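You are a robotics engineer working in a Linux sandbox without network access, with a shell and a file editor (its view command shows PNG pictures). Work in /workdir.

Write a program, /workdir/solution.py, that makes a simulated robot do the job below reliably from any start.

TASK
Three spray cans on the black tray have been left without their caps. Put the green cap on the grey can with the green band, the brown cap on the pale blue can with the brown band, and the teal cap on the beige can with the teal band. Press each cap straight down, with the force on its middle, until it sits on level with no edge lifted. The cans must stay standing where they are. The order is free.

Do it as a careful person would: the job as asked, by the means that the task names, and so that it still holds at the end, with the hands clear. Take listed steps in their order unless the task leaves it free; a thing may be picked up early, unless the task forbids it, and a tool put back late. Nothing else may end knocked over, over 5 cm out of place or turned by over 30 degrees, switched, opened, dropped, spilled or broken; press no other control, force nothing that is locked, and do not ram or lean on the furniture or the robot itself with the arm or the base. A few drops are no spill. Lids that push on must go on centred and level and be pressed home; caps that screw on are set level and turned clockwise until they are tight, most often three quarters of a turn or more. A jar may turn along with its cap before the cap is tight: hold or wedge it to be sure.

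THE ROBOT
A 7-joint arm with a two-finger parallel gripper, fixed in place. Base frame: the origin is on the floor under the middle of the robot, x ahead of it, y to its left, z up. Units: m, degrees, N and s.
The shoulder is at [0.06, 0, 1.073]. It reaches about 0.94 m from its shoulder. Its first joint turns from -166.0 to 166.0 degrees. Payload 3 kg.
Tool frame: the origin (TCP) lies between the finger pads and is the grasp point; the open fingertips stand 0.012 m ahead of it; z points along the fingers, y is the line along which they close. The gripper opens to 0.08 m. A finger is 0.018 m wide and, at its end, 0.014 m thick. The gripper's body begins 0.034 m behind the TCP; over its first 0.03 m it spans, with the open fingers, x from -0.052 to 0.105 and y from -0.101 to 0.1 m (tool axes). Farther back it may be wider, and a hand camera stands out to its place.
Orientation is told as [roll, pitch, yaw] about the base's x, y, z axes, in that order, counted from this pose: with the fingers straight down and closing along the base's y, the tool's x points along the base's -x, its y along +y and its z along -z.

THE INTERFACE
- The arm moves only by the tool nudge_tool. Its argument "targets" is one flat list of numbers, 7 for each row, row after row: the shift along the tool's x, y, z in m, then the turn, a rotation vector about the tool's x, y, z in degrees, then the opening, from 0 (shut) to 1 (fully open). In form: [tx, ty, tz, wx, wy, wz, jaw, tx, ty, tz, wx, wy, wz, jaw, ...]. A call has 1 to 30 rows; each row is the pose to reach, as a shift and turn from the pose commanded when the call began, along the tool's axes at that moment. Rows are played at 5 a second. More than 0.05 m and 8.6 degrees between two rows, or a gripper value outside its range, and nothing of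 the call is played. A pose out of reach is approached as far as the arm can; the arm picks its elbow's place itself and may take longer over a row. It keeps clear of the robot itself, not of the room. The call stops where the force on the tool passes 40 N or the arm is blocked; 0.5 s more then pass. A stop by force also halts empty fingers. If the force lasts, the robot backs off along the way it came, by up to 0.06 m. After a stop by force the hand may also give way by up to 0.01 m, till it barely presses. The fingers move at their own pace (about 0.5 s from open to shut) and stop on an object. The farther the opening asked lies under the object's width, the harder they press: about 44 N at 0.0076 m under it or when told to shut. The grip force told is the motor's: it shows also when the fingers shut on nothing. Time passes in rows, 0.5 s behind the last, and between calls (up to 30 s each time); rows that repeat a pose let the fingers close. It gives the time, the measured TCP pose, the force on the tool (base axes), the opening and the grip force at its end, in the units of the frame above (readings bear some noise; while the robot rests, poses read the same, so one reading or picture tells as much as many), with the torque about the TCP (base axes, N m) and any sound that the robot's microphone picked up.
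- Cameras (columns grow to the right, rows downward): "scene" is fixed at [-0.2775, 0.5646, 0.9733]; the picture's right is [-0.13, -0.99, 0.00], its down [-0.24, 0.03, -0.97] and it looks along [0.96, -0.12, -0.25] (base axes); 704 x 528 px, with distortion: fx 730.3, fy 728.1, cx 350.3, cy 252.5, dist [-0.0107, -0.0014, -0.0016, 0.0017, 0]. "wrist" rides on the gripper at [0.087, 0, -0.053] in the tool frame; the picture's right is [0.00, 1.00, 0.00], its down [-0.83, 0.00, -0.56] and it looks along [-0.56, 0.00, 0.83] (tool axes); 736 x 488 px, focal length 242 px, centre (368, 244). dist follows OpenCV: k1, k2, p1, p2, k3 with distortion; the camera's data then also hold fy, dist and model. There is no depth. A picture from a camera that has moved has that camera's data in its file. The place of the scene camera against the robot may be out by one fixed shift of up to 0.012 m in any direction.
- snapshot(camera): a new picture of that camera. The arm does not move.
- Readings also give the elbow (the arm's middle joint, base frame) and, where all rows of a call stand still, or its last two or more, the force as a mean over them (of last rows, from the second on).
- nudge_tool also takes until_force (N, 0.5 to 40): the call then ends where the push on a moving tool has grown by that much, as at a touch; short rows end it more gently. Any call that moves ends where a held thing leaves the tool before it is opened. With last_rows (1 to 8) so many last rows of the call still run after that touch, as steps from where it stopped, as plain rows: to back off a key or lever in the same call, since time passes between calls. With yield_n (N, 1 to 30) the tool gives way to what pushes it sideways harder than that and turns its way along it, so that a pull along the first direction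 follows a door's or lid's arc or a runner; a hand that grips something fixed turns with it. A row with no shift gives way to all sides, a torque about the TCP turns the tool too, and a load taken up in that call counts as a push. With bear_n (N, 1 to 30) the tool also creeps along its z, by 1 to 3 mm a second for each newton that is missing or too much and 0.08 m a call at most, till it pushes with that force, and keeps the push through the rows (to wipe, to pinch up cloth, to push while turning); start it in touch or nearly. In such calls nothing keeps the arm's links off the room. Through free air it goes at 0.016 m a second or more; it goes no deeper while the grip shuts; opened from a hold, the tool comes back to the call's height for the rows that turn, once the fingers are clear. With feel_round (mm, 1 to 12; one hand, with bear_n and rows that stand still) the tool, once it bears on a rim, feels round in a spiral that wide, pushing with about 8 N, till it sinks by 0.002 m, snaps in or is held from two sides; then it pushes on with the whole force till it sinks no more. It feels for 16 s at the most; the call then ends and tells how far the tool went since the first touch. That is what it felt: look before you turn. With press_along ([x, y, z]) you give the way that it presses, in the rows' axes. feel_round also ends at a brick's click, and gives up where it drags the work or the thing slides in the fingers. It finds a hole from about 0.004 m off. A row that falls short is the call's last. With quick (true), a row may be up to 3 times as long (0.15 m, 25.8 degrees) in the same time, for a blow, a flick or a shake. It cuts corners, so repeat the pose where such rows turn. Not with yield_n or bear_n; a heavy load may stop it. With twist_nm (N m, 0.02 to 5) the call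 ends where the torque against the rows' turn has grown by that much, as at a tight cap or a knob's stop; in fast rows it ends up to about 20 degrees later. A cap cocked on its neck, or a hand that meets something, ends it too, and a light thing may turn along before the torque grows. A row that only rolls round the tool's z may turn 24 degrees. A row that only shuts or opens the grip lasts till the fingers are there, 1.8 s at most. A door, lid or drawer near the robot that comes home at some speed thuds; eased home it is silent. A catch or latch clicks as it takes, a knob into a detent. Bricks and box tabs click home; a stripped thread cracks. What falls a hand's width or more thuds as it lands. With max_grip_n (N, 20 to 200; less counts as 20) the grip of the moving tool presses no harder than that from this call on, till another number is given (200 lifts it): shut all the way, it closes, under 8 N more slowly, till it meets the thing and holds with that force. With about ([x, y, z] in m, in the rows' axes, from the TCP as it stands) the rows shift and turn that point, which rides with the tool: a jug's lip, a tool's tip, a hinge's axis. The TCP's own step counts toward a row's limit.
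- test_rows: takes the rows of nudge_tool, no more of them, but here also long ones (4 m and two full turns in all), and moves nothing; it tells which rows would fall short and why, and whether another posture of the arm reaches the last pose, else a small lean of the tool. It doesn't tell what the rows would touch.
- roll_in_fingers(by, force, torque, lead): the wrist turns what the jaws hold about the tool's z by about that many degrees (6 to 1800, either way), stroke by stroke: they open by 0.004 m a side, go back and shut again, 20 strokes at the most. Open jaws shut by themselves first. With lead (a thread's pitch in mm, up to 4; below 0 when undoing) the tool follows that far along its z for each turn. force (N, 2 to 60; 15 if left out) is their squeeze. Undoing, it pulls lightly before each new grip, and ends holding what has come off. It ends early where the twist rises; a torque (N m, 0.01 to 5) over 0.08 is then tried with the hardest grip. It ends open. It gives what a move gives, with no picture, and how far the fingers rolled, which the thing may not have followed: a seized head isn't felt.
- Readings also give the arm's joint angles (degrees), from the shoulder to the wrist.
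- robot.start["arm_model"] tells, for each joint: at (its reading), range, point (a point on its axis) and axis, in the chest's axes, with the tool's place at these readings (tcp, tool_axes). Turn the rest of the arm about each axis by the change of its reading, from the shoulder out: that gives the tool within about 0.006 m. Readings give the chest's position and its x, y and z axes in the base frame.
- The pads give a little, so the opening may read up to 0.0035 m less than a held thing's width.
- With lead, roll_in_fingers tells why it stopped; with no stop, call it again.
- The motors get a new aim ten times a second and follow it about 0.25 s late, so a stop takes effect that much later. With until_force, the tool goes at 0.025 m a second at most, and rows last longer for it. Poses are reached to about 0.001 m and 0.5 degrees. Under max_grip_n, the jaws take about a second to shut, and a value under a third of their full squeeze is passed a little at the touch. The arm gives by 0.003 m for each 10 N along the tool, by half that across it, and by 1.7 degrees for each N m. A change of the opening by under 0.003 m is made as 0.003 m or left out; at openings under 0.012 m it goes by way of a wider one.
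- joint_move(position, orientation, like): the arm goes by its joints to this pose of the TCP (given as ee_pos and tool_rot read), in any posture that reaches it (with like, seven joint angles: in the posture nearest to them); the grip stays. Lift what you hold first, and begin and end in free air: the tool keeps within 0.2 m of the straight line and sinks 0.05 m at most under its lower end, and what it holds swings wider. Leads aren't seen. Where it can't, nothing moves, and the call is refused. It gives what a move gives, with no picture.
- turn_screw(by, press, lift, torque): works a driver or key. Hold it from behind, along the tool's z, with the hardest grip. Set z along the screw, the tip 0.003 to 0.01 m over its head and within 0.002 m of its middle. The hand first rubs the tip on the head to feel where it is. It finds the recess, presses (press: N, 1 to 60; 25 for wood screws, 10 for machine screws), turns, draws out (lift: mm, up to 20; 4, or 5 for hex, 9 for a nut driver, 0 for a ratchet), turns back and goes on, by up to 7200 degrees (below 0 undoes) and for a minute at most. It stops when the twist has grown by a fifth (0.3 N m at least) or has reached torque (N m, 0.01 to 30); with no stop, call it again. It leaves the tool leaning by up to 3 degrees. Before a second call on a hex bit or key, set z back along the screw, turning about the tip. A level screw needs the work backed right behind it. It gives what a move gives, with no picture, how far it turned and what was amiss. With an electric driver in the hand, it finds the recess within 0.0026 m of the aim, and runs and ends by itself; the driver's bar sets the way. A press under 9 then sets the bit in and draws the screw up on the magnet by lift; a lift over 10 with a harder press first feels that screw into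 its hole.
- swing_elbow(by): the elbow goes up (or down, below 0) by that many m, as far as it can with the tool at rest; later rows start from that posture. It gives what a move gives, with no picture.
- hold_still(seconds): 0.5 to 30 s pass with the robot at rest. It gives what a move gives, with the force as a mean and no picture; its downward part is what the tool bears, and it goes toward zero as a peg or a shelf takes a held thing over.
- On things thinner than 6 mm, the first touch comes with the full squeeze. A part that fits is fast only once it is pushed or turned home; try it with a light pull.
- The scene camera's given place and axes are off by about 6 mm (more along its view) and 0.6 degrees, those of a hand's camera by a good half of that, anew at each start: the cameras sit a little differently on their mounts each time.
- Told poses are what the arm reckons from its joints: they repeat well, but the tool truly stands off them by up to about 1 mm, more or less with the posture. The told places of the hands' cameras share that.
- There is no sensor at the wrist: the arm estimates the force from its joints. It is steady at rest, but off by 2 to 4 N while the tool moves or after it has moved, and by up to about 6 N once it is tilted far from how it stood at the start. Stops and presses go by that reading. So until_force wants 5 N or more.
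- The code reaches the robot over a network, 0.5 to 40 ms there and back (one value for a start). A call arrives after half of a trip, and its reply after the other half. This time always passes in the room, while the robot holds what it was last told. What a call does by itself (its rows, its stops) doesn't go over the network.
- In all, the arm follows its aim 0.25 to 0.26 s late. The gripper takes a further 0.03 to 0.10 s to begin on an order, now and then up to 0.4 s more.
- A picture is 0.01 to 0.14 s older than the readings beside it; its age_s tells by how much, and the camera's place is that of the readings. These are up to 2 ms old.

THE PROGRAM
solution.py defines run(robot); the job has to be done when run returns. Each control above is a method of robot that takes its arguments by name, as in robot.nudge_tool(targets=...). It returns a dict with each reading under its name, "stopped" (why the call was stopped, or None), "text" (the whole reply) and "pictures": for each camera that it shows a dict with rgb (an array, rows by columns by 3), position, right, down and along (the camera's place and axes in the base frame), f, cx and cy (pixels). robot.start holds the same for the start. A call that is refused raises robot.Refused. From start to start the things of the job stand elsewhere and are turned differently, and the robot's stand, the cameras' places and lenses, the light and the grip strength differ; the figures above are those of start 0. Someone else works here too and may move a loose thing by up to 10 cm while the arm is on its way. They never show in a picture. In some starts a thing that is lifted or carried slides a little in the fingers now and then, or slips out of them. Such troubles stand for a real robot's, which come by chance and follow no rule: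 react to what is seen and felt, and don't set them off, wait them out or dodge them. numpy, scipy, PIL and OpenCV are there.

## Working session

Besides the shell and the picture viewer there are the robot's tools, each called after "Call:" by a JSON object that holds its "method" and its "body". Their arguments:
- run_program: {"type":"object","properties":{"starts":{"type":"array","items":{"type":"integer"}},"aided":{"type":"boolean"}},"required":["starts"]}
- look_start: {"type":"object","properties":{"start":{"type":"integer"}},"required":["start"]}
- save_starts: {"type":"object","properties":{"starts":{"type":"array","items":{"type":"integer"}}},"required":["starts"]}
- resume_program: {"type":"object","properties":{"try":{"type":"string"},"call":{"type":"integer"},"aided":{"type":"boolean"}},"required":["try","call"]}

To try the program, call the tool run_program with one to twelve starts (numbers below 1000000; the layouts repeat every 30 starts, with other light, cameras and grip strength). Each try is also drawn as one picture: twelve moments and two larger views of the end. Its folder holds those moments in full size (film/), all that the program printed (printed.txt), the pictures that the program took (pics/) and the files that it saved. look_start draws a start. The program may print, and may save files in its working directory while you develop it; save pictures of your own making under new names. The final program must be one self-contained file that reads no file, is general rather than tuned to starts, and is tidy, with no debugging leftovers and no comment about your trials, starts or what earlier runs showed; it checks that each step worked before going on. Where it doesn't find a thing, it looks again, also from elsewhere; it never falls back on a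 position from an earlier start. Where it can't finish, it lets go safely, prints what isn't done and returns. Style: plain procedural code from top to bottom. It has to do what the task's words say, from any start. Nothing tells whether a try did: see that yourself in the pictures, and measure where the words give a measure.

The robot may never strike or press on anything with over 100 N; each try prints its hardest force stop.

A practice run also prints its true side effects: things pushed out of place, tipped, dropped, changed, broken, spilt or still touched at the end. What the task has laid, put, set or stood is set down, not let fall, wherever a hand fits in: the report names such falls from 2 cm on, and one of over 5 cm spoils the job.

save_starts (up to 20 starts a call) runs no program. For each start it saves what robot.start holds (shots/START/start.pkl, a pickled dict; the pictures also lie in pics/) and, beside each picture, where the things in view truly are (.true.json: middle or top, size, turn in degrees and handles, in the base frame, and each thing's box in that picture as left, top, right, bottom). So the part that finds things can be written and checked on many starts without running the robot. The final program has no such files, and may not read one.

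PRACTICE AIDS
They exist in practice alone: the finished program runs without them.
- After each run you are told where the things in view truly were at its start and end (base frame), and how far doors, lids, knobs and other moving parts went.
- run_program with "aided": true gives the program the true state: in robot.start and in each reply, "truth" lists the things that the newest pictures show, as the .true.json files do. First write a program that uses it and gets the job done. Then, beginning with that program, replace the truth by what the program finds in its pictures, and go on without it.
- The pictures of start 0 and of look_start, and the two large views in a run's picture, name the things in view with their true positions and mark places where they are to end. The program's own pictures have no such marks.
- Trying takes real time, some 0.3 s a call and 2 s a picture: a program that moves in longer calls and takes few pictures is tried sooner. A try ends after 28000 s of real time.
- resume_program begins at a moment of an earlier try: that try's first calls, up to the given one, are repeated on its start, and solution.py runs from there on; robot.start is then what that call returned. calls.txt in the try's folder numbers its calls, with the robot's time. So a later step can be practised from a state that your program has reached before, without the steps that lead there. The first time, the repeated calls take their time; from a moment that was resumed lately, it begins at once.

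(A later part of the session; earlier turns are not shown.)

Call:
{"method": "run_program", "body": {"starts": [100,101,102,103,104,105,106,107,108,109]}}

```text
start 100: the program ran to its end; ended at 278 s after 174 calls; force stops 0; side effects: none; picture: runs/032_start100/film.png
truly, at the start (base frame, m): foot spray can middle [0.357, 0.627, 0.649], turned 92.0 degrees; sheen spray can middle [0.46, 0.474, 0.644], turned -179.0 degrees; dry shampoo can middle [0.406, 0.539, 0.643], turned 116.0 degrees; sheen spray can button middle [0.46, 0.474, 0.73], slid to -0.0 (shut 0.0, open 0.003); dry shampoo can button middle [0.406, 0.539, 0.727], slid to -0.0 (shut 0.0, open 0.003); foot spray can button middle [0.357, 0.627, 0.74], slid to -0.0 (shut 0.0, open 0.003); dry shampoo can cap middle [0.463, 0.576, 0.588], turned 45.0 degrees; foam cleanser bottle pump middle [0.552, 0.686, 0.731], slid to -0.0 (shut 0.0, open 0.014); toothbrush middle [0.318, 0.691, 0.664], turned 12.0 degrees; sun lotion bottle flip lid middle [0.514, 0.729, 0.747], turned to -0.0 degrees (shut 0.0, open 150.0); body oil spray spray button middle [0.617, 0.686, 0.764], slid to -0.0 (shut 0.0, open 0.005); toothbrush middle [0.287, 0.705, 0.664], turned -60.0 degrees; toothbrush middle [0.339, 0.716, 0.664], turned 85.0 degrees; leave-in spray spray button middle [0.664, 0.659, 0.759], slid to -0.0 (shut 0.0, open 0.005); sheen spray can cap middle [0.59, 0.568, 0.592], turned 45.0 degrees; foot spray can cap middle [0.523, 0.622, 0.592], turned 45.0 degrees
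truly, at the end (base frame, m): foot spray can middle [0.356, 0.627, 0.649], turned 91.0 degrees; sheen spray can middle [0.461, 0.475, 0.644], turned -179.0 degrees; dry shampoo can middle [0.406, 0.539, 0.643], turned 116.0 degrees; foot spray can cap middle [0.356, 0.627, 0.745], turned 51.0 degrees; dry shampoo can cap middle [0.406, 0.539, 0.729], turned 44.0 degrees; toothbrush middle [0.318, 0.691, 0.664], turned 12.0 degrees; face mist bottle spray button middle [0.366, 0.783, 0.724], slid to -0.0 (shut 0.0, open 0.005); toothbrush middle [0.339, 0.716, 0.664], turned 85.0 degrees; toothbrush middle [0.287, 0.705, 0.664], turned -60.0 degrees; sun lotion bottle flip lid middle [0.514, 0.729, 0.747], turned to -0.0 degrees (shut 0.0, open 150.0); sheen spray can cap middle [0.461, 0.475, 0.735], turned 46.0 degrees; setting spray can cap middle [0.47, 0.761, 0.719], turned 5.0 degrees; toothbrush middle [0.322, 0.744, 0.664], turned 157.0 degrees; toothbrush middle [0.291, 0.737, 0.664], turned -131.0 degrees; foam cleanser bottle pump middle [0.552, 0.686, 0.731], slid to -0.0 (shut 0.0, open 0.014); coffee scrub tube middle [0.419, 0.75, 0.663], turned 80.0 degrees
truly, parts that move: sheen spray can button slides from 0 (shut) to 3 (open) mm: -0 at the start, -0 to -0 on the way, -0 at the end; dry shampoo can button slides from 0 (shut) to 3 (open) mm: -0 at the start, -0 to -0 on the way, -0 at the end; foot spray can button slides from 0 (shut) to 3 (open) mm: -0 at the start, -0 to -0 on the way, -0 at the end; foam cleanser bottle pump slides from 0 (shut) to 14 (open) mm: -0 at the start, -0 to -0 on the way, -0 at the end; sun lotion bottle flip lid turns from 0 (shut) to 150 (open) degrees: -0 at the start, -0 to -0 on the way, -0 at the end; body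 oil spray spray button slides from 0 (shut) to 5 (open) mm: -0 at the start, -0 to -0 on the way, -0 at the end; leave-in spray spray button slides from 0 (shut) to 5 (open) mm: -0 at the start, -0 to -0 on the way, -0 at the end; face mist bottle spray button slides from 0 (shut) to 5 (open) mm: -0 at the start, -0 to -0 on the way, -0 at the end

start 101: the program did not end by itself; ended at 35 s after 25 calls; force stops 0; side effects: none; picture: runs/032_start101/film.png
truly, at the start (base frame, m): foot spray can middle [0.385, 0.658, 0.649], turned -20.0 degrees; sheen spray can middle [0.507, 0.484, 0.644], turned -34.0 degrees; dry shampoo can middle [0.394, 0.548, 0.643], turned 87.0 degrees; dry shampoo can button middle [0.394, 0.548, 0.727], slid to -0.0 (shut 0.0, open 0.003); foot spray can button middle [0.385, 0.658, 0.74], slid to -0.0 (shut 0.0, open 0.003); sheen spray can button middle [0.507, 0.484, 0.73], slid to -0.0 (shut 0.0, open 0.003); toothbrush middle [0.353, 0.727, 0.664], turned 12.0 degrees; toothbrush middle [0.323, 0.74, 0.664], turned -60.0 degrees; dental floss box middle [0.262, 0.661, 0.583], turned 47.0 degrees; toothbrush middle [0.375, 0.751, 0.664], turned 85.0 degrees; toothbrush middle [0.326, 0.772, 0.664], turned -131.0 degrees; dry shampoo can cap middle [0.499, 0.612, 0.588], turned 45.0 degrees; toothbrush middle [0.357, 0.779, 0.664], turned 157.0 degrees; face mist bottle spray button middle [0.401, 0.818, 0.724], slid to -0.0 (shut 0.0, open 0.005); toothbrush mug middle [0.347, 0.754, 0.622], turned 45.0 degrees; sun lotion bottle flip lid middle [0.549, 0.764, 0.747], turned to -0.0 degrees (shut 0.0, open 150.0)
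truly, at the end (base frame, m): foot spray can middle [0.385, 0.658, 0.649], turned -20.0 degrees; sheen spray can middle [0.507, 0.484, 0.644], turned -34.0 degrees; dry shampoo can middle [0.394, 0.548, 0.643], turned 87.0 degrees; foot spray can button middle [0.385, 0.658, 0.74], slid to -0.0 (shut 0.0, open 0.003); dry shampoo can button middle [0.394, 0.548, 0.727], slid to -0.0 (shut 0.0, open 0.003); sun lotion bottle flip lid middle [0.549, 0.764, 0.747], turned to -0.0 degrees (shut 0.0, open 150.0); setting spray can cap middle [0.505, 0.797, 0.719], turned 5.0 degrees; foam cleanser bottle pump middle [0.587, 0.721, 0.731], slid to -0.0 (shut 0.0, open 0.014); toothbrush middle [0.353, 0.727, 0.664], turned 12.0 degrees; face mist bottle spray button middle [0.401, 0.818, 0.724], slid to -0.0 (shut 0.0, open 0.005); toothbrush middle [0.375, 0.751, 0.664], turned 85.0 degrees; sheen spray can button middle [0.507, 0.484, 0.73], slid to -0.0 (shut 0.0, open 0.003); toothbrush middle [0.323, 0.74, 0.664], turned -60.0 degrees; toothbrush middle [0.357, 0.779, 0.664], turned 157.0 degrees; toothbrush middle [0.326, 0.772, 0.664], turned -131.0 degrees; coffee scrub tube middle [0.454, 0.786, 0.663], turned 80.0 degrees
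truly, parts that move: dry shampoo can button slides from 0 (shut) to 3 (open) mm: -0 at the start, -0 to -0 on the way, -0 at the end; foot spray can button slides from 0 (shut) to 3 (open) mm: -0 at the start, -0 to -0 on the way, -0 at the end; sheen spray can button slides from 0 (shut) to 3 (open) mm: -0 at the start, -0 to -0 on the way, -0 at the end; face mist bottle spray button slides from 0 (shut) to 5 (open) mm: -0 at the start, -0 to -0 on the way, -0 at the end; sun lotion bottle flip lid turns from 0 (shut) to 150 (open) degrees: -0 at the start, -0 to -0 on the way, -0 at the end; foam cleanser bottle pump slides from 0 (shut) to 14 (open) mm: -0 at the start, -0 to -0 on the way, -0 at the end; body oil spray spray button slides from 0 (shut) to 5 (open) mm: -0 at the start, -0 to -0 on the way, -0 at the end; leave-in spray spray button slides from 0 (shut) to 5 (open) mm: -0 at the start, -0 to -0 on the way, -0 at the end

start 102: the program ran to its end; ended at 474 s after 272 calls; force stops 0; side effects: none; picture: runs/032_start102/film.png
truly, at the start (base frame, m): foot spray can middle [0.279, 0.678, 0.649], turned 65.0 degrees; sheen spray can middle [0.414, 0.48, 0.644], turned -119.0 degrees; dry shampoo can middle [0.354, 0.646, 0.643], turned 147.0 degrees; sheen spray can button middle [0.414, 0.48, 0.73], slid to -0.0 (shut 0.0, open 0.003)
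truly, at the end (base frame, m): foot spray can middle [0.278, 0.678, 0.649], turned 65.0 degrees; sheen spray can middle [0.414, 0.48, 0.644], turned -119.0 degrees; dry shampoo can middle [0.355, 0.646, 0.643], turned 147.0 degrees; sheen spray can cap middle [0.414, 0.48, 0.735], turned 52.0 degrees; dry shampoo can cap middle [0.355, 0.646, 0.729], turned 146.0 degrees; foot spray can cap middle [0.278, 0.678, 0.745], turned 60.0 degrees; foam cleanser bottle pump middle [0.517, 0.721, 0.731], slid to -0.0 (shut 0.0, open 0.014); body oil spray spray button middle [0.581, 0.722, 0.764], slid to -0.0 (shut 0.0, open 0.005); sun lotion bottle flip lid middle [0.479, 0.764, 0.747], turned to -0.0 degrees (shut 0.0, open 150.0); leave-in spray spray button middle [0.629, 0.694, 0.759], slid to -0.0 (shut 0.0, open 0.005); toothbrush middle [0.283, 0.727, 0.664], turned 12.0 degrees; setting spray can cap middle [0.434, 0.797, 0.719], turned 5.0 degrees; toothbrush middle [0.304, 0.751, 0.664], turned 85.0 degrees; foam cleanser bottle middle [0.52, 0.721, 0.634], turned -85.0 degrees; sun lotion bottle middle [0.479, 0.764, 0.654], turned -5.0 degrees; body oil spray middle [0.581, 0.722, 0.658], turned 35.0 degrees
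truly, parts that move: sheen spray can button slides from 0 (shut) to 3 (open) mm: -0 at the start, -0 to -0 on the way, -0 at the end; dry shampoo can button slides from 0 (shut) to 3 (open) mm: -0 at the start, -0 to -0 on the way, -0 at the end; foot spray can button slides from 0 (shut) to 3 (open) mm: -0 at the start, -0 to -0 on the way, -0 at the end; face mist bottle spray button slides from 0 (shut) to 5 (open) mm: -0 at the start, -0 to -0 on the way, -0 at the end; sun lotion bottle flip lid turns from 0 (shut) to 150 (open) degrees: -0 at the start, -0 to -0 on the way, -0 at the end; foam cleanser bottle pump slides from 0 (shut) to 14 (open) mm: -0 at the start, -0 to -0 on the way, -0 at the end; body oil spray spray button slides from 0 (shut) to 5 (open) mm: -0 at the start, -0 to -0 on the way, -0 at the end; leave-in spray spray button slides from 0 (shut) to 5 (open) mm: -0 at the start, -0 to -0 on the way, -0 at the end
Looking again: stopped in row 4: the held thing left the tool; the commanded pose is now the measured one
Looking again: stopped in row 4: the held thing left the tool; the commanded pose is now the measured one
Looking again: stopped in row 5: the held thing left the tool; the commanded pose is now the measured one

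start 103: the program ran to its end; ended at 610 s after 356 calls; force stops 0; side effects: none; picture: runs/032_start103/film.png
truly, at the start (base frame, m): foot spray can middle [0.314, 0.643, 0.649], turned 65.0 degrees; sheen spray can middle [0.477, 0.494, 0.644], turned -145.0 degrees; dry shampoo can middle [0.351, 0.555, 0.643], turned -55.0 degrees; dry shampoo can button middle [0.351, 0.555, 0.727], slid to -0.0 (shut 0.0, open 0.003); foot spray can button middle [0.314, 0.643, 0.74], slid to -0.0 (shut 0.0, open 0.003)
truly, at the end (base frame, m): foot spray can middle [0.314, 0.643, 0.649], turned 65.0 degrees; sheen spray can middle [0.477, 0.494, 0.644], turned -145.0 degrees; dry shampoo can middle [0.351, 0.554, 0.643], turned -55.0 degrees; foot spray can cap middle [0.314, 0.643, 0.745], turned -103.0 degrees; dry shampoo can cap middle [0.351, 0.554, 0.729], turned 49.0 degrees; toothbrush middle [0.318, 0.692, 0.664], turned 12.0 degrees; toothbrush middle [0.287, 0.705, 0.664], turned -60.0 degrees; face mist bottle spray button middle [0.366, 0.783, 0.724], slid to -0.0 (shut 0.0, open 0.005); toothbrush middle [0.339, 0.716, 0.664], turned 85.0 degrees; toothbrush middle [0.29, 0.737, 0.664], turned -131.0 degrees; toothbrush middle [0.322, 0.744, 0.664], turned 157.0 degrees; setting spray can cap middle [0.469, 0.761, 0.719], turned 5.0 degrees; sun lotion bottle flip lid middle [0.514, 0.729, 0.747], turned to -0.0 degrees (shut 0.0, open 150.0); sheen spray can cap middle [0.477, 0.494, 0.735], turned 44.0 degrees; toothbrush mug middle [0.311, 0.718, 0.622], turned 45.0 degrees; coffee scrub tube middle [0.418, 0.751, 0.663], turned 80.0 degrees
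truly, parts that move: dry shampoo can button slides from 0 (shut) to 3 (open) mm: -0 at the start, -0 to -0 on the way, -0 at the end; foot spray can button slides from 0 (shut) to 3 (open) mm: -0 at the start, -0 to -0 on the way, -0 at the end; sheen spray can button slides from 0 (shut) to 3 (open) mm: -0 at the start, -0 to -0 on the way, -0 at the end; sun lotion bottle flip lid turns from 0 (shut) to 150 (open) degrees: -0 at the start, -0 to -0 on the way, -0 at the end; face mist bottle spray button slides from 0 (shut) to 5 (open) mm: -0 at the start, -0 to -0 on the way, -0 at the end; foam cleanser bottle pump slides from 0 (shut) to 14 (open) mm: -0 at the start, -0 to -0 on the way, -0 at the end; body oil spray spray button slides from 0 (shut) to 5 (open) mm: -0 at the start, -0 to -0 on the way, -0 at the end; leave-in spray spray button slides from 0 (shut) to 5 (open) mm: -0 at the start, -0 to -0 on the way, -0 at the end
Looking again: stopped in row 6: the held thing left the tool; the commanded pose is now the measured one
Looking again: stopped in row 6: the held thing left the tool; the commanded pose is now the measured one
Looking again: stopped in row 4: the held thing left the tool; the commanded pose is now the measured one
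Looking again: stopped in row 4: the held thing left the tool; the commanded pose is now the measured one
Looking again: stopped in row 6: the held thing left the tool; the commanded pose is now the measured one

start 104: the program ran to its end; ended at 353 s after 203 calls; force stops 0; side effects: none; picture: runs/032_start104/film.png
truly, at the start (base frame, m): foot spray can middle [0.314, 0.643, 0.649], turned 65.0 degrees; sheen spray can middle [0.516, 0.495, 0.644], turned -61.0 degrees; dry shampoo can middle [0.383, 0.565, 0.643], turned -35.0 degrees; sheen spray can button middle [0.516, 0.495, 0.73], slid to -0.0 (shut 0.0, open 0.003); dry shampoo can button middle [0.383, 0.565, 0.727], slid to -0.0 (shut 0.0, open 0.003); foot spray can button middle [0.314, 0.643, 0.74], slid to -0.0 (shut 0.0, open 0.003); dry shampoo can cap middle [0.463, 0.576, 0.588], turned 45.0 degrees; toothbrush middle [0.318, 0.691, 0.664], turned 12.0 degrees; foam cleanser bottle pump middle [0.552, 0.686, 0.731], slid to -0.0 (shut 0.0, open 0.014); toothbrush middle [0.287, 0.705, 0.664], turned -60.0 degrees; toothbrush middle [0.339, 0.716, 0.664], turned 85.0 degrees; sun lotion bottle flip lid middle [0.514, 0.729, 0.747], turned to -0.0 degrees (shut 0.0, open 150.0); foot spray can cap middle [0.523, 0.622, 0.592], turned 45.0 degrees; sheen spray can cap middle [0.59, 0.568, 0.592], turned 45.0 degrees; dental floss box middle [0.227, 0.626, 0.583], turned 47.0 degrees; body oil spray spray button middle [0.617, 0.686, 0.764], slid to -0.0 (shut 0.0, open 0.005)
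truly, at the end (base frame, m): foot spray can middle [0.314, 0.643, 0.649], turned 65.0 degrees; sheen spray can middle [0.516, 0.495, 0.644], turned -61.0 degrees; dry shampoo can middle [0.382, 0.565, 0.643], turned -35.0 degrees; sheen spray can cap middle [0.516, 0.495, 0.735], turned 44.0 degrees; dry shampoo can cap middle [0.382, 0.565, 0.729], turned 53.0 degrees; foam cleanser bottle pump middle [0.552, 0.686, 0.731], slid to -0.0 (shut 0.0, open 0.014); body oil spray spray button middle [0.617, 0.686, 0.764], slid to -0.0 (shut 0.0, open 0.005); leave-in spray spray button middle [0.664, 0.659, 0.759], slid to -0.0 (shut 0.0, open 0.005); sun lotion bottle flip lid middle [0.514, 0.729, 0.747], turned to -0.0 degrees (shut 0.0, open 150.0); foot spray can cap middle [0.314, 0.643, 0.745], turned 52.0 degrees; body oil spray middle [0.617, 0.686, 0.658], turned 35.0 degrees; foam cleanser bottle middle [0.555, 0.686, 0.634], turned -85.0 degrees; setting spray can cap middle [0.47, 0.761, 0.719], turned 5.0 degrees; leave-in spray middle [0.664, 0.659, 0.656], turned -115.0 degrees; sun lotion bottle middle [0.514, 0.729, 0.654], turned -5.0 degrees; toothbrush middle [0.319, 0.692, 0.664], turned 12.0 degrees
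truly, parts that move: sheen spray can button slides from 0 (shut) to 3 (open) mm: -0 at the start, -0 to -0 on the way, -0 at the end; dry shampoo can button slides from 0 (shut) to 3 (open) mm: -0 at the start, -0 to -0 on the way, -0 at the end; foot spray can button slides from 0 (shut) to 3 (open) mm: -0 at the start, -0 to -0 on the way, -0 at the end; foam cleanser bottle pump slides from 0 (shut) to 14 (open) mm: -0 at the start, -0 to -0 on the way, -0 at the end; sun lotion bottle flip lid turns from 0 (shut) to 150 (open) degrees: -0 at the start, -0 to -0 on the way, -0 at the end; body oil spray spray button slides from 0 (shut) to 5 (open) mm: -0 at the start, -0 to -0 on the way, -0 at the end; face wash bottle pump slides from 0 (shut) to 14 (open) mm: -0 at the start, -0 to -0 on the way, -0 at the end; face mist bottle spray button slides from 0 (shut) to 5 (open) mm: -0 at the start, -0 to -0 on the way, -0 at the end
Looking again: stopped in row 9: the held thing left the tool; the commanded pose is now the measured one

start 105: the program ran to its end; ended at 283 s after 176 calls; force stops 0; side effects: none; picture: runs/032_start105/film.png
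truly, at the start (base frame, m): foot spray can middle [0.741, 0.172, 0.649], turned -19.0 degrees; sheen spray can middle [0.675, -0.013, 0.644], turned -109.0 degrees; dry shampoo can middle [0.667, 0.091, 0.643], turned 149.0 degrees; dry shampoo can button middle [0.667, 0.091, 0.727], slid to -0.0 (shut 0.0, open 0.003); foot spray can button middle [0.741, 0.172, 0.74], slid to -0.0 (shut 0.0, open 0.003); sheen spray can button middle [0.675, -0.013, 0.73], slid to -0.0 (shut 0.0, open 0.003); dental floss box middle [0.653, 0.282, 0.583], turned 2.0 degrees; toothbrush middle [0.751, 0.295, 0.664], turned -105.0 degrees; toothbrush middle [0.764, 0.264, 0.664], turned -33.0 degrees; toothbrush middle [0.776, 0.316, 0.664], turned -176.0 degrees; toothbrush middle [0.796, 0.266, 0.664], turned 40.0 degrees; toothbrush middle [0.804, 0.298, 0.664], turned 112.0 degrees; toothbrush mug middle [0.778, 0.288, 0.622], turned 0.0 degrees; dry shampoo can cap middle [0.785, 0.08, 0.588], turned 0.0 degrees
truly, at the end (base frame, m): foot spray can middle [0.742, 0.172, 0.649], turned -19.0 degrees; sheen spray can middle [0.675, -0.013, 0.644], turned -109.0 degrees; dry shampoo can middle [0.668, 0.091, 0.643], turned 149.0 degrees; sheen spray can cap middle [0.675, -0.013, 0.735], turned 0.0 degrees; dry shampoo can cap middle [0.668, 0.091, 0.729], turned 17.0 degrees; foot spray can cap middle [0.742, 0.172, 0.745], turned -1.0 degrees; foam cleanser bottle pump middle [0.925, 0.095, 0.731], slid to -0.0 (shut 0.0, open 0.014); body oil spray spray button middle [0.971, 0.049, 0.764], slid to -0.0 (shut 0.0, open 0.005); sun lotion bottle flip lid middle [0.929, 0.152, 0.747], turned to -0.0 degrees (shut 0.0, open 150.0); leave-in spray spray button middle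 [0.986, -0.003, 0.759], slid to -0.0 (shut 0.0, open 0.005); toothbrush middle [0.764, 0.264, 0.664], turned -33.0 degrees; setting spray can cap middle [0.92, 0.206, 0.719], turned -40.0 degrees; foam cleanser bottle middle [0.927, 0.093, 0.634], turned -130.0 degrees; toothbrush middle [0.796, 0.266, 0.664], turned 40.0 degrees; body oil spray middle [0.971, 0.049, 0.658], turned -10.0 degrees; toothbrush middle [0.751, 0.295, 0.664], turned -105.0 degrees
truly, parts that move: dry shampoo can button slides from 0 (shut) to 3 (open) mm: -0 at the start, -0 to -0 on the way, -0 at the end; foot spray can button slides from 0 (shut) to 3 (open) mm: -0 at the start, -0 to -0 on the way, -0 at the end; sheen spray can button slides from 0 (shut) to 3 (open) mm: -0 at the start, -0 to -0 on the way, -0 at the end; basin tap lever turns from 0 (shut) to 26 (open) degrees: -0 at the start, -0 to -0 on the way, -0 at the end; basin tap heat collar turns from -45 (shut) to 45 (open) degrees: 0 at the start, 0 to 0 on the way, 0 at the end; sun lotion bottle flip lid turns from 0 (shut) to 150 (open) degrees: -0 at the start, -0 to -0 on the way, -0 at the end; face mist bottle spray button slides from 0 (shut) to 5 (open) mm: -0 at the start, -0 to -0 on the way, -0 at the end; foam cleanser bottle pump slides from 0 (shut) to 14 (open) mm: -0 at the start, -0 to -0 on the way, -0 at the end

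start 106: the program ran to its end; ended at 331 s after 191 calls; force stops 0; side effects: none; picture: runs/032_start106/film.png
truly, at the start (base frame, m): foot spray can middle [0.368, 0.606, 0.649], turned 85.0 degrees; sheen spray can middle [0.426, 0.45, 0.644], turned 41.0 degrees; dry shampoo can middle [0.334, 0.523, 0.643], turned 112.0 degrees; dry shampoo can button middle [0.334, 0.523, 0.727], slid to -0.0 (shut 0.0, open 0.003); foot spray can button middle [0.368, 0.606, 0.74], slid to -0.0 (shut 0.0, open 0.003); sheen spray can button middle [0.426, 0.45, 0.73], slid to -0.0 (shut 0.0, open 0.003); toothbrush middle [0.287, 0.705, 0.664], turned -60.0 degrees; toothbrush middle [0.318, 0.692, 0.664], turned 12.0 degrees; dental floss box middle [0.227, 0.626, 0.583], turned 47.0 degrees; toothbrush middle [0.29, 0.737, 0.664], turned -131.0 degrees; toothbrush middle [0.339, 0.716, 0.664], turned 85.0 degrees; toothbrush middle [0.322, 0.744, 0.664], turned 157.0 degrees
truly, at the end (base frame, m): foot spray can middle [0.368, 0.606, 0.649], turned 85.0 degrees; sheen spray can middle [0.426, 0.45, 0.645], turned 41.0 degrees; dry shampoo can middle [0.335, 0.523, 0.643], turned 112.0 degrees; sheen spray can cap middle [0.426, 0.45, 0.735], turned 53.0 degrees; dry shampoo can cap middle [0.335, 0.523, 0.729], turned 45.0 degrees; foot spray can cap middle [0.368, 0.606, 0.745], turned 42.0 degrees; foam cleanser bottle pump middle [0.552, 0.686, 0.731], slid to -0.0 (shut 0.0, open 0.014); sun lotion bottle flip lid middle [0.514, 0.729, 0.747], turned to -0.0 degrees (shut 0.0, open 150.0); body oil spray spray button middle [0.617, 0.686, 0.764], slid to -0.0 (shut 0.0, open 0.005); leave-in spray spray button middle [0.664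, 0.659, 0.759], slid to -0.0 (shut 0.0, open 0.005); toothbrush middle [0.339, 0.716, 0.664], turned 85.0 degrees; setting spray can cap middle [0.469, 0.761, 0.719], turned 5.0 degrees; foam cleanser bottle middle [0.555, 0.686, 0.634], turned -85.0 degrees; sun lotion bottle middle [0.514, 0.729, 0.654], turned -5.0 degrees; toothbrush middle [0.322, 0.744, 0.664], turned 157.0 degrees; coffee scrub tube middle [0.418, 0.751, 0.663], turned 80.0 degrees
truly, parts that move: dry shampoo can button slides from 0 (shut) to 3 (open) mm: -0 at the start, -0 to -0 on the way, -0 at the end; foot spray can button slides from 0 (shut) to 3 (open) mm: -0 at the start, -0 to -0 on the way, -0 at the end; sheen spray can button slides from 0 (shut) to 3 (open) mm: -0 at the start, -0 to -0 on the way, -0 at the end; sun lotion bottle flip lid turns from 0 (shut) to 150 (open) degrees: -0 at the start, -0 to -0 on the way, -0 at the end; face mist bottle spray button slides from 0 (shut) to 5 (open) mm: -0 at the start, -0 to -0 on the way, -0 at the end; foam cleanser bottle pump slides from 0 (shut) to 14 (open) mm: -0 at the start, -0 to -0 on the way, -0 at the end; body oil spray spray button slides from 0 (shut) to 5 (open) mm: -0 at the start, -0 to -0 on the way, -0 at the end; leave-in spray spray button slides from 0 (shut) to 5 (open) mm: -0 at the start, -0 to -0 on the way, -0 at the end
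Looking again: stopped in row 4: the held thing left the tool; the commanded pose is now the measured one

start 107: the program ran to its end; ended at 249 s after 156 calls; force stops 0; side effects: none; picture: runs/032_start107/film.png
truly, at the start (base frame, m): foot spray can middle [0.391, 0.599, 0.649], turned -137.0 degrees; sheen spray can middle [0.478, 0.387, 0.644], turned 10.0 degrees; dry shampoo can middle [0.402, 0.485, 0.643], turned -55.0 degrees; sheen spray can button middle [0.478, 0.387, 0.73], slid to -0.0 (shut 0.0, open 0.003); dry shampoo can button middle [0.402, 0.485, 0.727], slid to -0.0 (shut 0.0, open 0.003); foot spray can button middle [0.391, 0.599, 0.74], slid to -0.0 (shut 0.0, open 0.003)
truly, at the end (base frame, m): foot spray can middle [0.393, 0.599, 0.649], turned -138.0 degrees; sheen spray can middle [0.478, 0.388, 0.644], turned 10.0 degrees; dry shampoo can middle [0.402, 0.485, 0.643], turned -55.0 degrees; sheen spray can cap middle [0.478, 0.388, 0.735], turned 45.0 degrees; dry shampoo can cap middle [0.402, 0.485, 0.729], turned 43.0 degrees; foot spray can cap middle [0.393, 0.599, 0.745], turned 76.0 degrees; foam cleanser bottle pump middle [0.588, 0.65, 0.731], slid to -0.0 (shut 0.0, open 0.014); body oil spray spray button middle [0.652, 0.651, 0.764], slid to -0.0 (shut 0.0, open 0.005); sun lotion bottle flip lid middle [0.549, 0.694, 0.747], turned to -0.0 degrees (shut 0.0, open 150.0); leave-in spray spray button middle [0.699, 0.624, 0.759], slid to -0.0 (shut 0.0, open 0.005); setting spray can cap middle [0.505, 0.726, 0.719], turned 5.0 degrees; foam cleanser bottle middle [0.59, 0.651, 0.634], turned -85.0 degrees; body oil spray middle [0.652, 0.651, 0.658], turned 35.0 degrees;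 sun lotion bottle middle [0.549, 0.694, 0.654], turned -5.0 degrees; leave-in spray middle [0.699, 0.624, 0.656], turned -115.0 degrees; coffee scrub tube middle [0.454, 0.715, 0.663], turned 80.0 degrees
truly, parts that move: sheen spray can button slides from 0 (shut) to 3 (open) mm: -0 at the start, -0 to -0 on the way, -0 at the end; dry shampoo can button slides from 0 (shut) to 3 (open) mm: -0 at the start, -0 to -0 on the way, -0 at the end; foot spray can button slides from 0 (shut) to 3 (open) mm: -0 at the start, -0 to -0 on the way, -0 at the end; face mist bottle spray button slides from 0 (shut) to 5 (open) mm: -0 at the start, -0 to -0 on the way, -0 at the end; sun lotion bottle flip lid turns from 0 (shut) to 150 (open) degrees: -0 at the start, -0 to -0 on the way, -0 at the end; foam cleanser bottle pump slides from 0 (shut) to 14 (open) mm: -0 at the start, -0 to -0 on the way, -0 at the end; body oil spray spray button slides from 0 (shut) to 5 (open) mm: -0 at the start, -0 to -0 on the way, -0 at the end; leave-in spray spray button slides from 0 (shut) to 5 (open) mm: -0 at the start, -0 to -0 on the way, -0 at the end

start 108: the program ran to its end; ended at 515 s after 310 calls; force stops 0; side effects: none; picture: runs/032_start108/film.png
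truly, at the start (base frame, m): foot spray can middle [0.386, 0.61, 0.649], turned -126.0 degrees; sheen spray can middle [0.59, 0.498, 0.644], turned 173.0 degrees; dry shampoo can middle [0.465, 0.541, 0.643], turned -113.0 degrees; foot spray can button middle [0.386, 0.61, 0.74], slid to -0.0 (shut 0.0, open 0.003); toothbrush middle [0.358, 0.705, 0.664], turned -60.0 degrees; dental floss box middle [0.298, 0.626, 0.583], turned 47.0 degrees; toothbrush middle [0.361, 0.736, 0.664], turned -131.0 degrees; toothbrush middle [0.388, 0.691, 0.664], turned 12.0 degrees; dry shampoo can button middle [0.465, 0.541, 0.727], slid to -0.0 (shut 0.0, open 0.003); toothbrush middle [0.393, 0.744, 0.664], turned 157.0 degrees; toothbrush middle [0.41, 0.716, 0.664], turned 85.0 degrees; toothbrush mug middle [0.382, 0.718, 0.622], turned 45.0 degrees
truly, at the end (base frame, m): foot spray can middle [0.386, 0.61, 0.649], turned -126.0 degrees; sheen spray can middle [0.591, 0.498, 0.644], turned 173.0 degrees; dry shampoo can middle [0.465, 0.541, 0.643], turned -113.0 degrees; sheen spray can cap middle [0.591, 0.498, 0.735], turned 44.0 degrees; dry shampoo can cap middle [0.465, 0.541, 0.729], turned 45.0 degrees; foam cleanser bottle pump middle [0.623, 0.686, 0.731], slid to -0.0 (shut 0.0, open 0.014); body oil spray spray button middle [0.687, 0.686, 0.764], slid to -0.0 (shut 0.0, open 0.005); leave-in spray spray button middle [0.735, 0.659, 0.759], slid to -0.0 (shut 0.0, open 0.005); foot spray can cap middle [0.386, 0.61, 0.745], turned 44.0 degrees; sun lotion bottle flip lid middle [0.585, 0.729, 0.747], turned to -0.0 degrees (shut 0.0, open 150.0); body oil spray middle [0.687, 0.686, 0.658], turned 35.0 degrees; foam cleanser bottle middle [0.626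, 0.686, 0.634], turned -85.0 degrees; setting spray can cap middle [0.54, 0.761, 0.719], turned 5.0 degrees; leave-in spray middle [0.735, 0.659, 0.656], turned -115.0 degrees; sun lotion bottle middle [0.585, 0.729, 0.654], turned -5.0 degrees; toothbrush middle [0.388, 0.691, 0.664], turned 12.0 degrees
truly, parts that move: foot spray can button slides from 0 (shut) to 3 (open) mm: -0 at the start, -0 to -0 on the way, -0 at the end; dry shampoo can button slides from 0 (shut) to 3 (open) mm: -0 at the start, -0 to -0 on the way, -0 at the end; sheen spray can button slides from 0 (shut) to 3 (open) mm: -0 at the start, -0 to -0 on the way, -0 at the end; sun lotion bottle flip lid turns from 0 (shut) to 150 (open) degrees: -0 at the start, -0 to -0 on the way, -0 at the end; face mist bottle spray button slides from 0 (shut) to 5 (open) mm: -0 at the start, -0 to -0 on the way, -0 at the end; foam cleanser bottle pump slides from 0 (shut) to 14 (open) mm: -0 at the start, -0 to -0 on the way, -0 at the end; body oil spray spray button slides from 0 (shut) to 5 (open) mm: -0 at the start, -0 to -0 on the way, -0 at the end; leave-in spray spray button slides from 0 (shut) to 5 (open) mm: -0 at the start, -0 to -0 on the way, -0 at the end
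Looking again: the finger did not meet the brown cap

start 109: the program ran to its end; ended at 324 s after 195 calls; force stops 0; side effects: none; picture: runs/032_start109/film.png
truly, at the start (base frame, m): foot spray can middle [0.349, 0.678, 0.649], turned 65.0 degrees; sheen spray can middle [0.484, 0.475, 0.644], turned -81.0 degrees; dry shampoo can middle [0.429, 0.646, 0.643], turned 94.0 degrees; foot spray can button middle [0.349, 0.678, 0.74], slid to -0.0 (shut 0.0, open 0.003); basin tap lever middle [-0.213, 0.826, 0.914], turned to -0.0 degrees (shut 0.0, open 26.0); basin tap heat collar middle [-0.209, 0.835, 0.889], turned to 0.0 degrees (shut -45.0, open 45.0); rinsing cup middle [-0.291, 0.747, 0.868], turned 45.0 degrees; dental floss box middle [0.262, 0.661, 0.583], turned 47.0 degrees; toothbrush middle [0.323, 0.74, 0.664], turned -60.0 degrees; face wash bottle middle [-0.086, 0.954, 0.92], turned 77.0 degrees; toothbrush middle [0.353, 0.727, 0.664], turned 12.0 degrees; toothbrush middle [0.326, 0.772, 0.664], turned -131.0 degrees; dry shampoo can button middle [0.429, 0.646, 0.727], slid to -0.0 (shut 0.0, open 0.003); face wash bottle pump middle [-0.079, 0.952, 1.048], slid to -0.0 (shut 0.0, open 0.014); toothbrush middle [0.375, 0.751, 0.664], turned 85.0 degrees; toothbrush middle [0.357, 0.779, 0.664], turned 157.0 degrees
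truly, at the end (base frame, m): foot spray can middle [0.349, 0.678, 0.649], turned 65.0 degrees; sheen spray can middle [0.484, 0.475, 0.644], turned -82.0 degrees; dry shampoo can middle [0.43, 0.648, 0.643], turned 94.0 degrees; foot spray can cap middle [0.349, 0.678, 0.745], turned 101.0 degrees; dry shampoo can cap middle [0.43, 0.648, 0.729], turned 79.0 degrees; toothbrush middle [0.353, 0.727, 0.664], turned 12.0 degrees; toothbrush middle [0.323, 0.74, 0.664], turned -60.0 degrees; face mist bottle spray button middle [0.401, 0.818, 0.724], slid to -0.0 (shut 0.0, open 0.005); toothbrush middle [0.374, 0.751, 0.664], turned 85.0 degrees; toothbrush middle [0.326, 0.772, 0.664], turned -131.0 degrees; toothbrush middle [0.357, 0.779, 0.664], turned 157.0 degrees; setting spray can cap middle [0.505, 0.797, 0.719], turned 5.0 degrees; sun lotion bottle flip lid middle [0.549, 0.764, 0.747], turned to -0.0 degrees (shut 0.0, open 150.0); toothbrush mug middle [0.347, 0.754, 0.622], turned 45.0 degrees; coffee scrub tube middle [0.454, 0.786, 0.663], turned 80.0 degrees; face mist bottle middle [0.401, 0.818, 0.638], turned 75.0 degrees
truly, parts that move: foot spray can button slides from 0 (shut) to 3 (open) mm: -0 at the start, -0 to -0 on the way, -0 at the end; basin tap lever turns from 0 (shut) to 26 (open) degrees: -0 at the start, -0 to -0 on the way, -0 at the end; basin tap heat collar turns from -45 (shut) to 45 (open) degrees: 0 at the start, 0 to 0 on the way, 0 at the end; dry shampoo can button slides from 0 (shut) to 3 (open) mm: -0 at the start, -0 to -0 on the way, -0 at the end; face wash bottle pump slides from 0 (shut) to 14 (open) mm: -0 at the start, -0 to -0 on the way, -0 at the end; sheen spray can button slides from 0 (shut) to 3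 (open) mm: -0 at the start, -0 to -0 on the way, -0 at the end; face mist bottle spray button slides from 0 (shut) to 5 (open) mm: -0 at the start, -0 to -0 on the way, -0 at the end; sun lotion bottle flip lid turns from 0 (shut) to 150 (open) degrees: -0 at the start, -0 to -0 on the way, -0 at the end
```

```bash
cd /workdir; ls -la runs/032_start101 runs/032_start101/pics | head -50; cat runs/032_start101/printed.txt; tail -4 runs/032_start101/calls.txt; ls -ld --time-style=full-iso runs/032_*; grep cpu runs/031_*/trace.txt; free -m
```

```text
runs/032_start101:
total 1364
drwxr-xr-x  4 agent agent    4096 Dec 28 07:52 .
drwxr-xr-x 90 agent agent    4096 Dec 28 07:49 ..
-rw-r--r--  1 agent agent     487 Jan  1  1970 calls.txt
drwxr-xr-x  2 agent agent    4096 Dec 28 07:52 film
-rw-r--r--  1 agent agent 1301197 Jan  1  1970 film.png
drwxr-xr-x  2 agent agent    4096 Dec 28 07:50 pics
-rw-r--r--  1 agent agent       0 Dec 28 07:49 printed.txt
-rw-r--r--  1 agent agent   70376 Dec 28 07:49 solution.py

runs/032_start101/pics:
total 6676
drwxr-xr-x 2 agent agent   4096 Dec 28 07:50 .
drwxr-xr-x 4 agent agent   4096 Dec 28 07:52 ..
-rw-r--r-- 1 agent agent    275 Jan  1  1970 000_scene.json
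-rw-r--r-- 1 agent agent 510985 Jan  1  1970 000_scene.png
-rw-r--r-- 1 agent agent    194 Jan  1  1970 000_wrist.json
-rw-r--r-- 1 agent agent 500242 Jan  1  1970 000_wrist.png
-rw-r--r-- 1 agent agent    199 Jan  1  1970 003_wrist.json
-rw-r--r-- 1 agent agent 465013 Jan  1  1970 003_wrist.png
-rw-r--r-- 1 agent agent    196 Jan  1  1970 006_wrist.json
-rw-r--r-- 1 agent agent 482154 Jan  1  1970 006_wrist.png
-rw-r--r-- 1 agent agent    199 Jan  1  1970 008_wrist.json
-rw-r--r-- 1 agent agent 488733 Jan  1  1970 008_wrist.png
-rw-r--r-- 1 agent agent    201 Jan  1  1970 011_wrist.json
-rw-r--r-- 1 agent agent 472037 Jan  1  1970 011_wrist.png
-rw-r--r-- 1 agent agent    202 Jan  1  1970 013_wrist.json
-rw-r--r-- 1 agent agent 470316 Jan  1  1970 013_wrist.png
-rw-r--r-- 1 agent agent    203 Jan  1  1970 016_wrist.json
-rw-r--r-- 1 agent agent 476403 Jan  1  1970 016_wrist.png
-rw-r--r-- 1 agent agent    200 Jan  1  1970 018_wrist.json
-rw-r--r-- 1 agent agent 474761 Jan  1  1970 018_wrist.png
-rw-r--r-- 1 agent agent    201 Jan  1  1970 020_wrist.json
-rw-r--r-- 1 agent agent 467502 Jan  1  1970 020_wrist.png
-rw-r--r-- 1 agent agent    202 Jan  1  1970 023_wrist.json
-rw-r--r-- 1 agent agent 489955 Jan  1  1970 023_wrist.png
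-rw-r--r-- 1 agent agent    200 Jan  1  1970 025_wrist.json
-rw-r--r-- 1 agent agent 488296 Jan  1  1970 025_wrist.png
-rw-r--r-- 1 agent agent    194 Jan  1  1970 027_wrist.json
-rw-r--r-- 1 agent agent 467790 Jan  1  1970 027_wrist.png
-rw-r--r-- 1 agent agent    195 Jan  1  1970 030_wrist.json
-rw-r--r-- 1 agent agent 486370 Jan  1  1970 030_wrist.png
22 32.0 s nudge_tool
23 32.0 s snapshot
24 34.9 s nudge_tool
25 34.9 s snapshot
drwxr-xr-x 4 agent agent 4096 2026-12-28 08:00:56.473583915 +0000 runs/032_start100
drwxr-xr-x 4 agent agent 4096 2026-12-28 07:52:34.633565573 +0000 runs/032_start101
drwxr-xr-x 4 agent agent 4096 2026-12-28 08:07:06.857597452 +0000 runs/032_start102
drwxr-xr-x 4 agent agent 4096 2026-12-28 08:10:41.005605279 +0000 runs/032_start103
drwxr-xr-x 4 agent agent 4096 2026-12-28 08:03:47.601590170 +0000 runs/032_start104
drwxr-xr-x 4 agent agent 4096 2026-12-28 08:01:42.045585581 +0000 runs/032_start105
drwxr-xr-x 4 agent agent 4096 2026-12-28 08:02:48.529588011 +0000 runs/032_start106
drwxr-xr-x 4 agent agent 4096 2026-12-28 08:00:11.505582271 +0000 runs/032_start107
drwxr-xr-x 4 agent agent 4096 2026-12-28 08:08:48.321601161 +0000 runs/032_start108
drwxr-xr-x 4 agent agent 4096 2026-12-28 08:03:28.101589457 +0000 runs/032_start109
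runs/031_start90/trace.txt:cpu 55.95263977
runs/031_start91/trace.txt:cpu 141.25859667699999
runs/031_start92/trace.txt:cpu 53.967933766
runs/031_start93/trace.txt:cpu 54.482191375999996
runs/031_start94/trace.txt:cpu 55.42523118
runs/031_start95/trace.txt:cpu 81.35881445999999
runs/031_start96/trace.txt:cpu 94.78558756800001
runs/031_start97/trace.txt:cpu 54.096110839
               total        used        free      shared  buff/cache   available
Mem:            3984         333        3643          13         229        3650
Swap:              0           0           0
```

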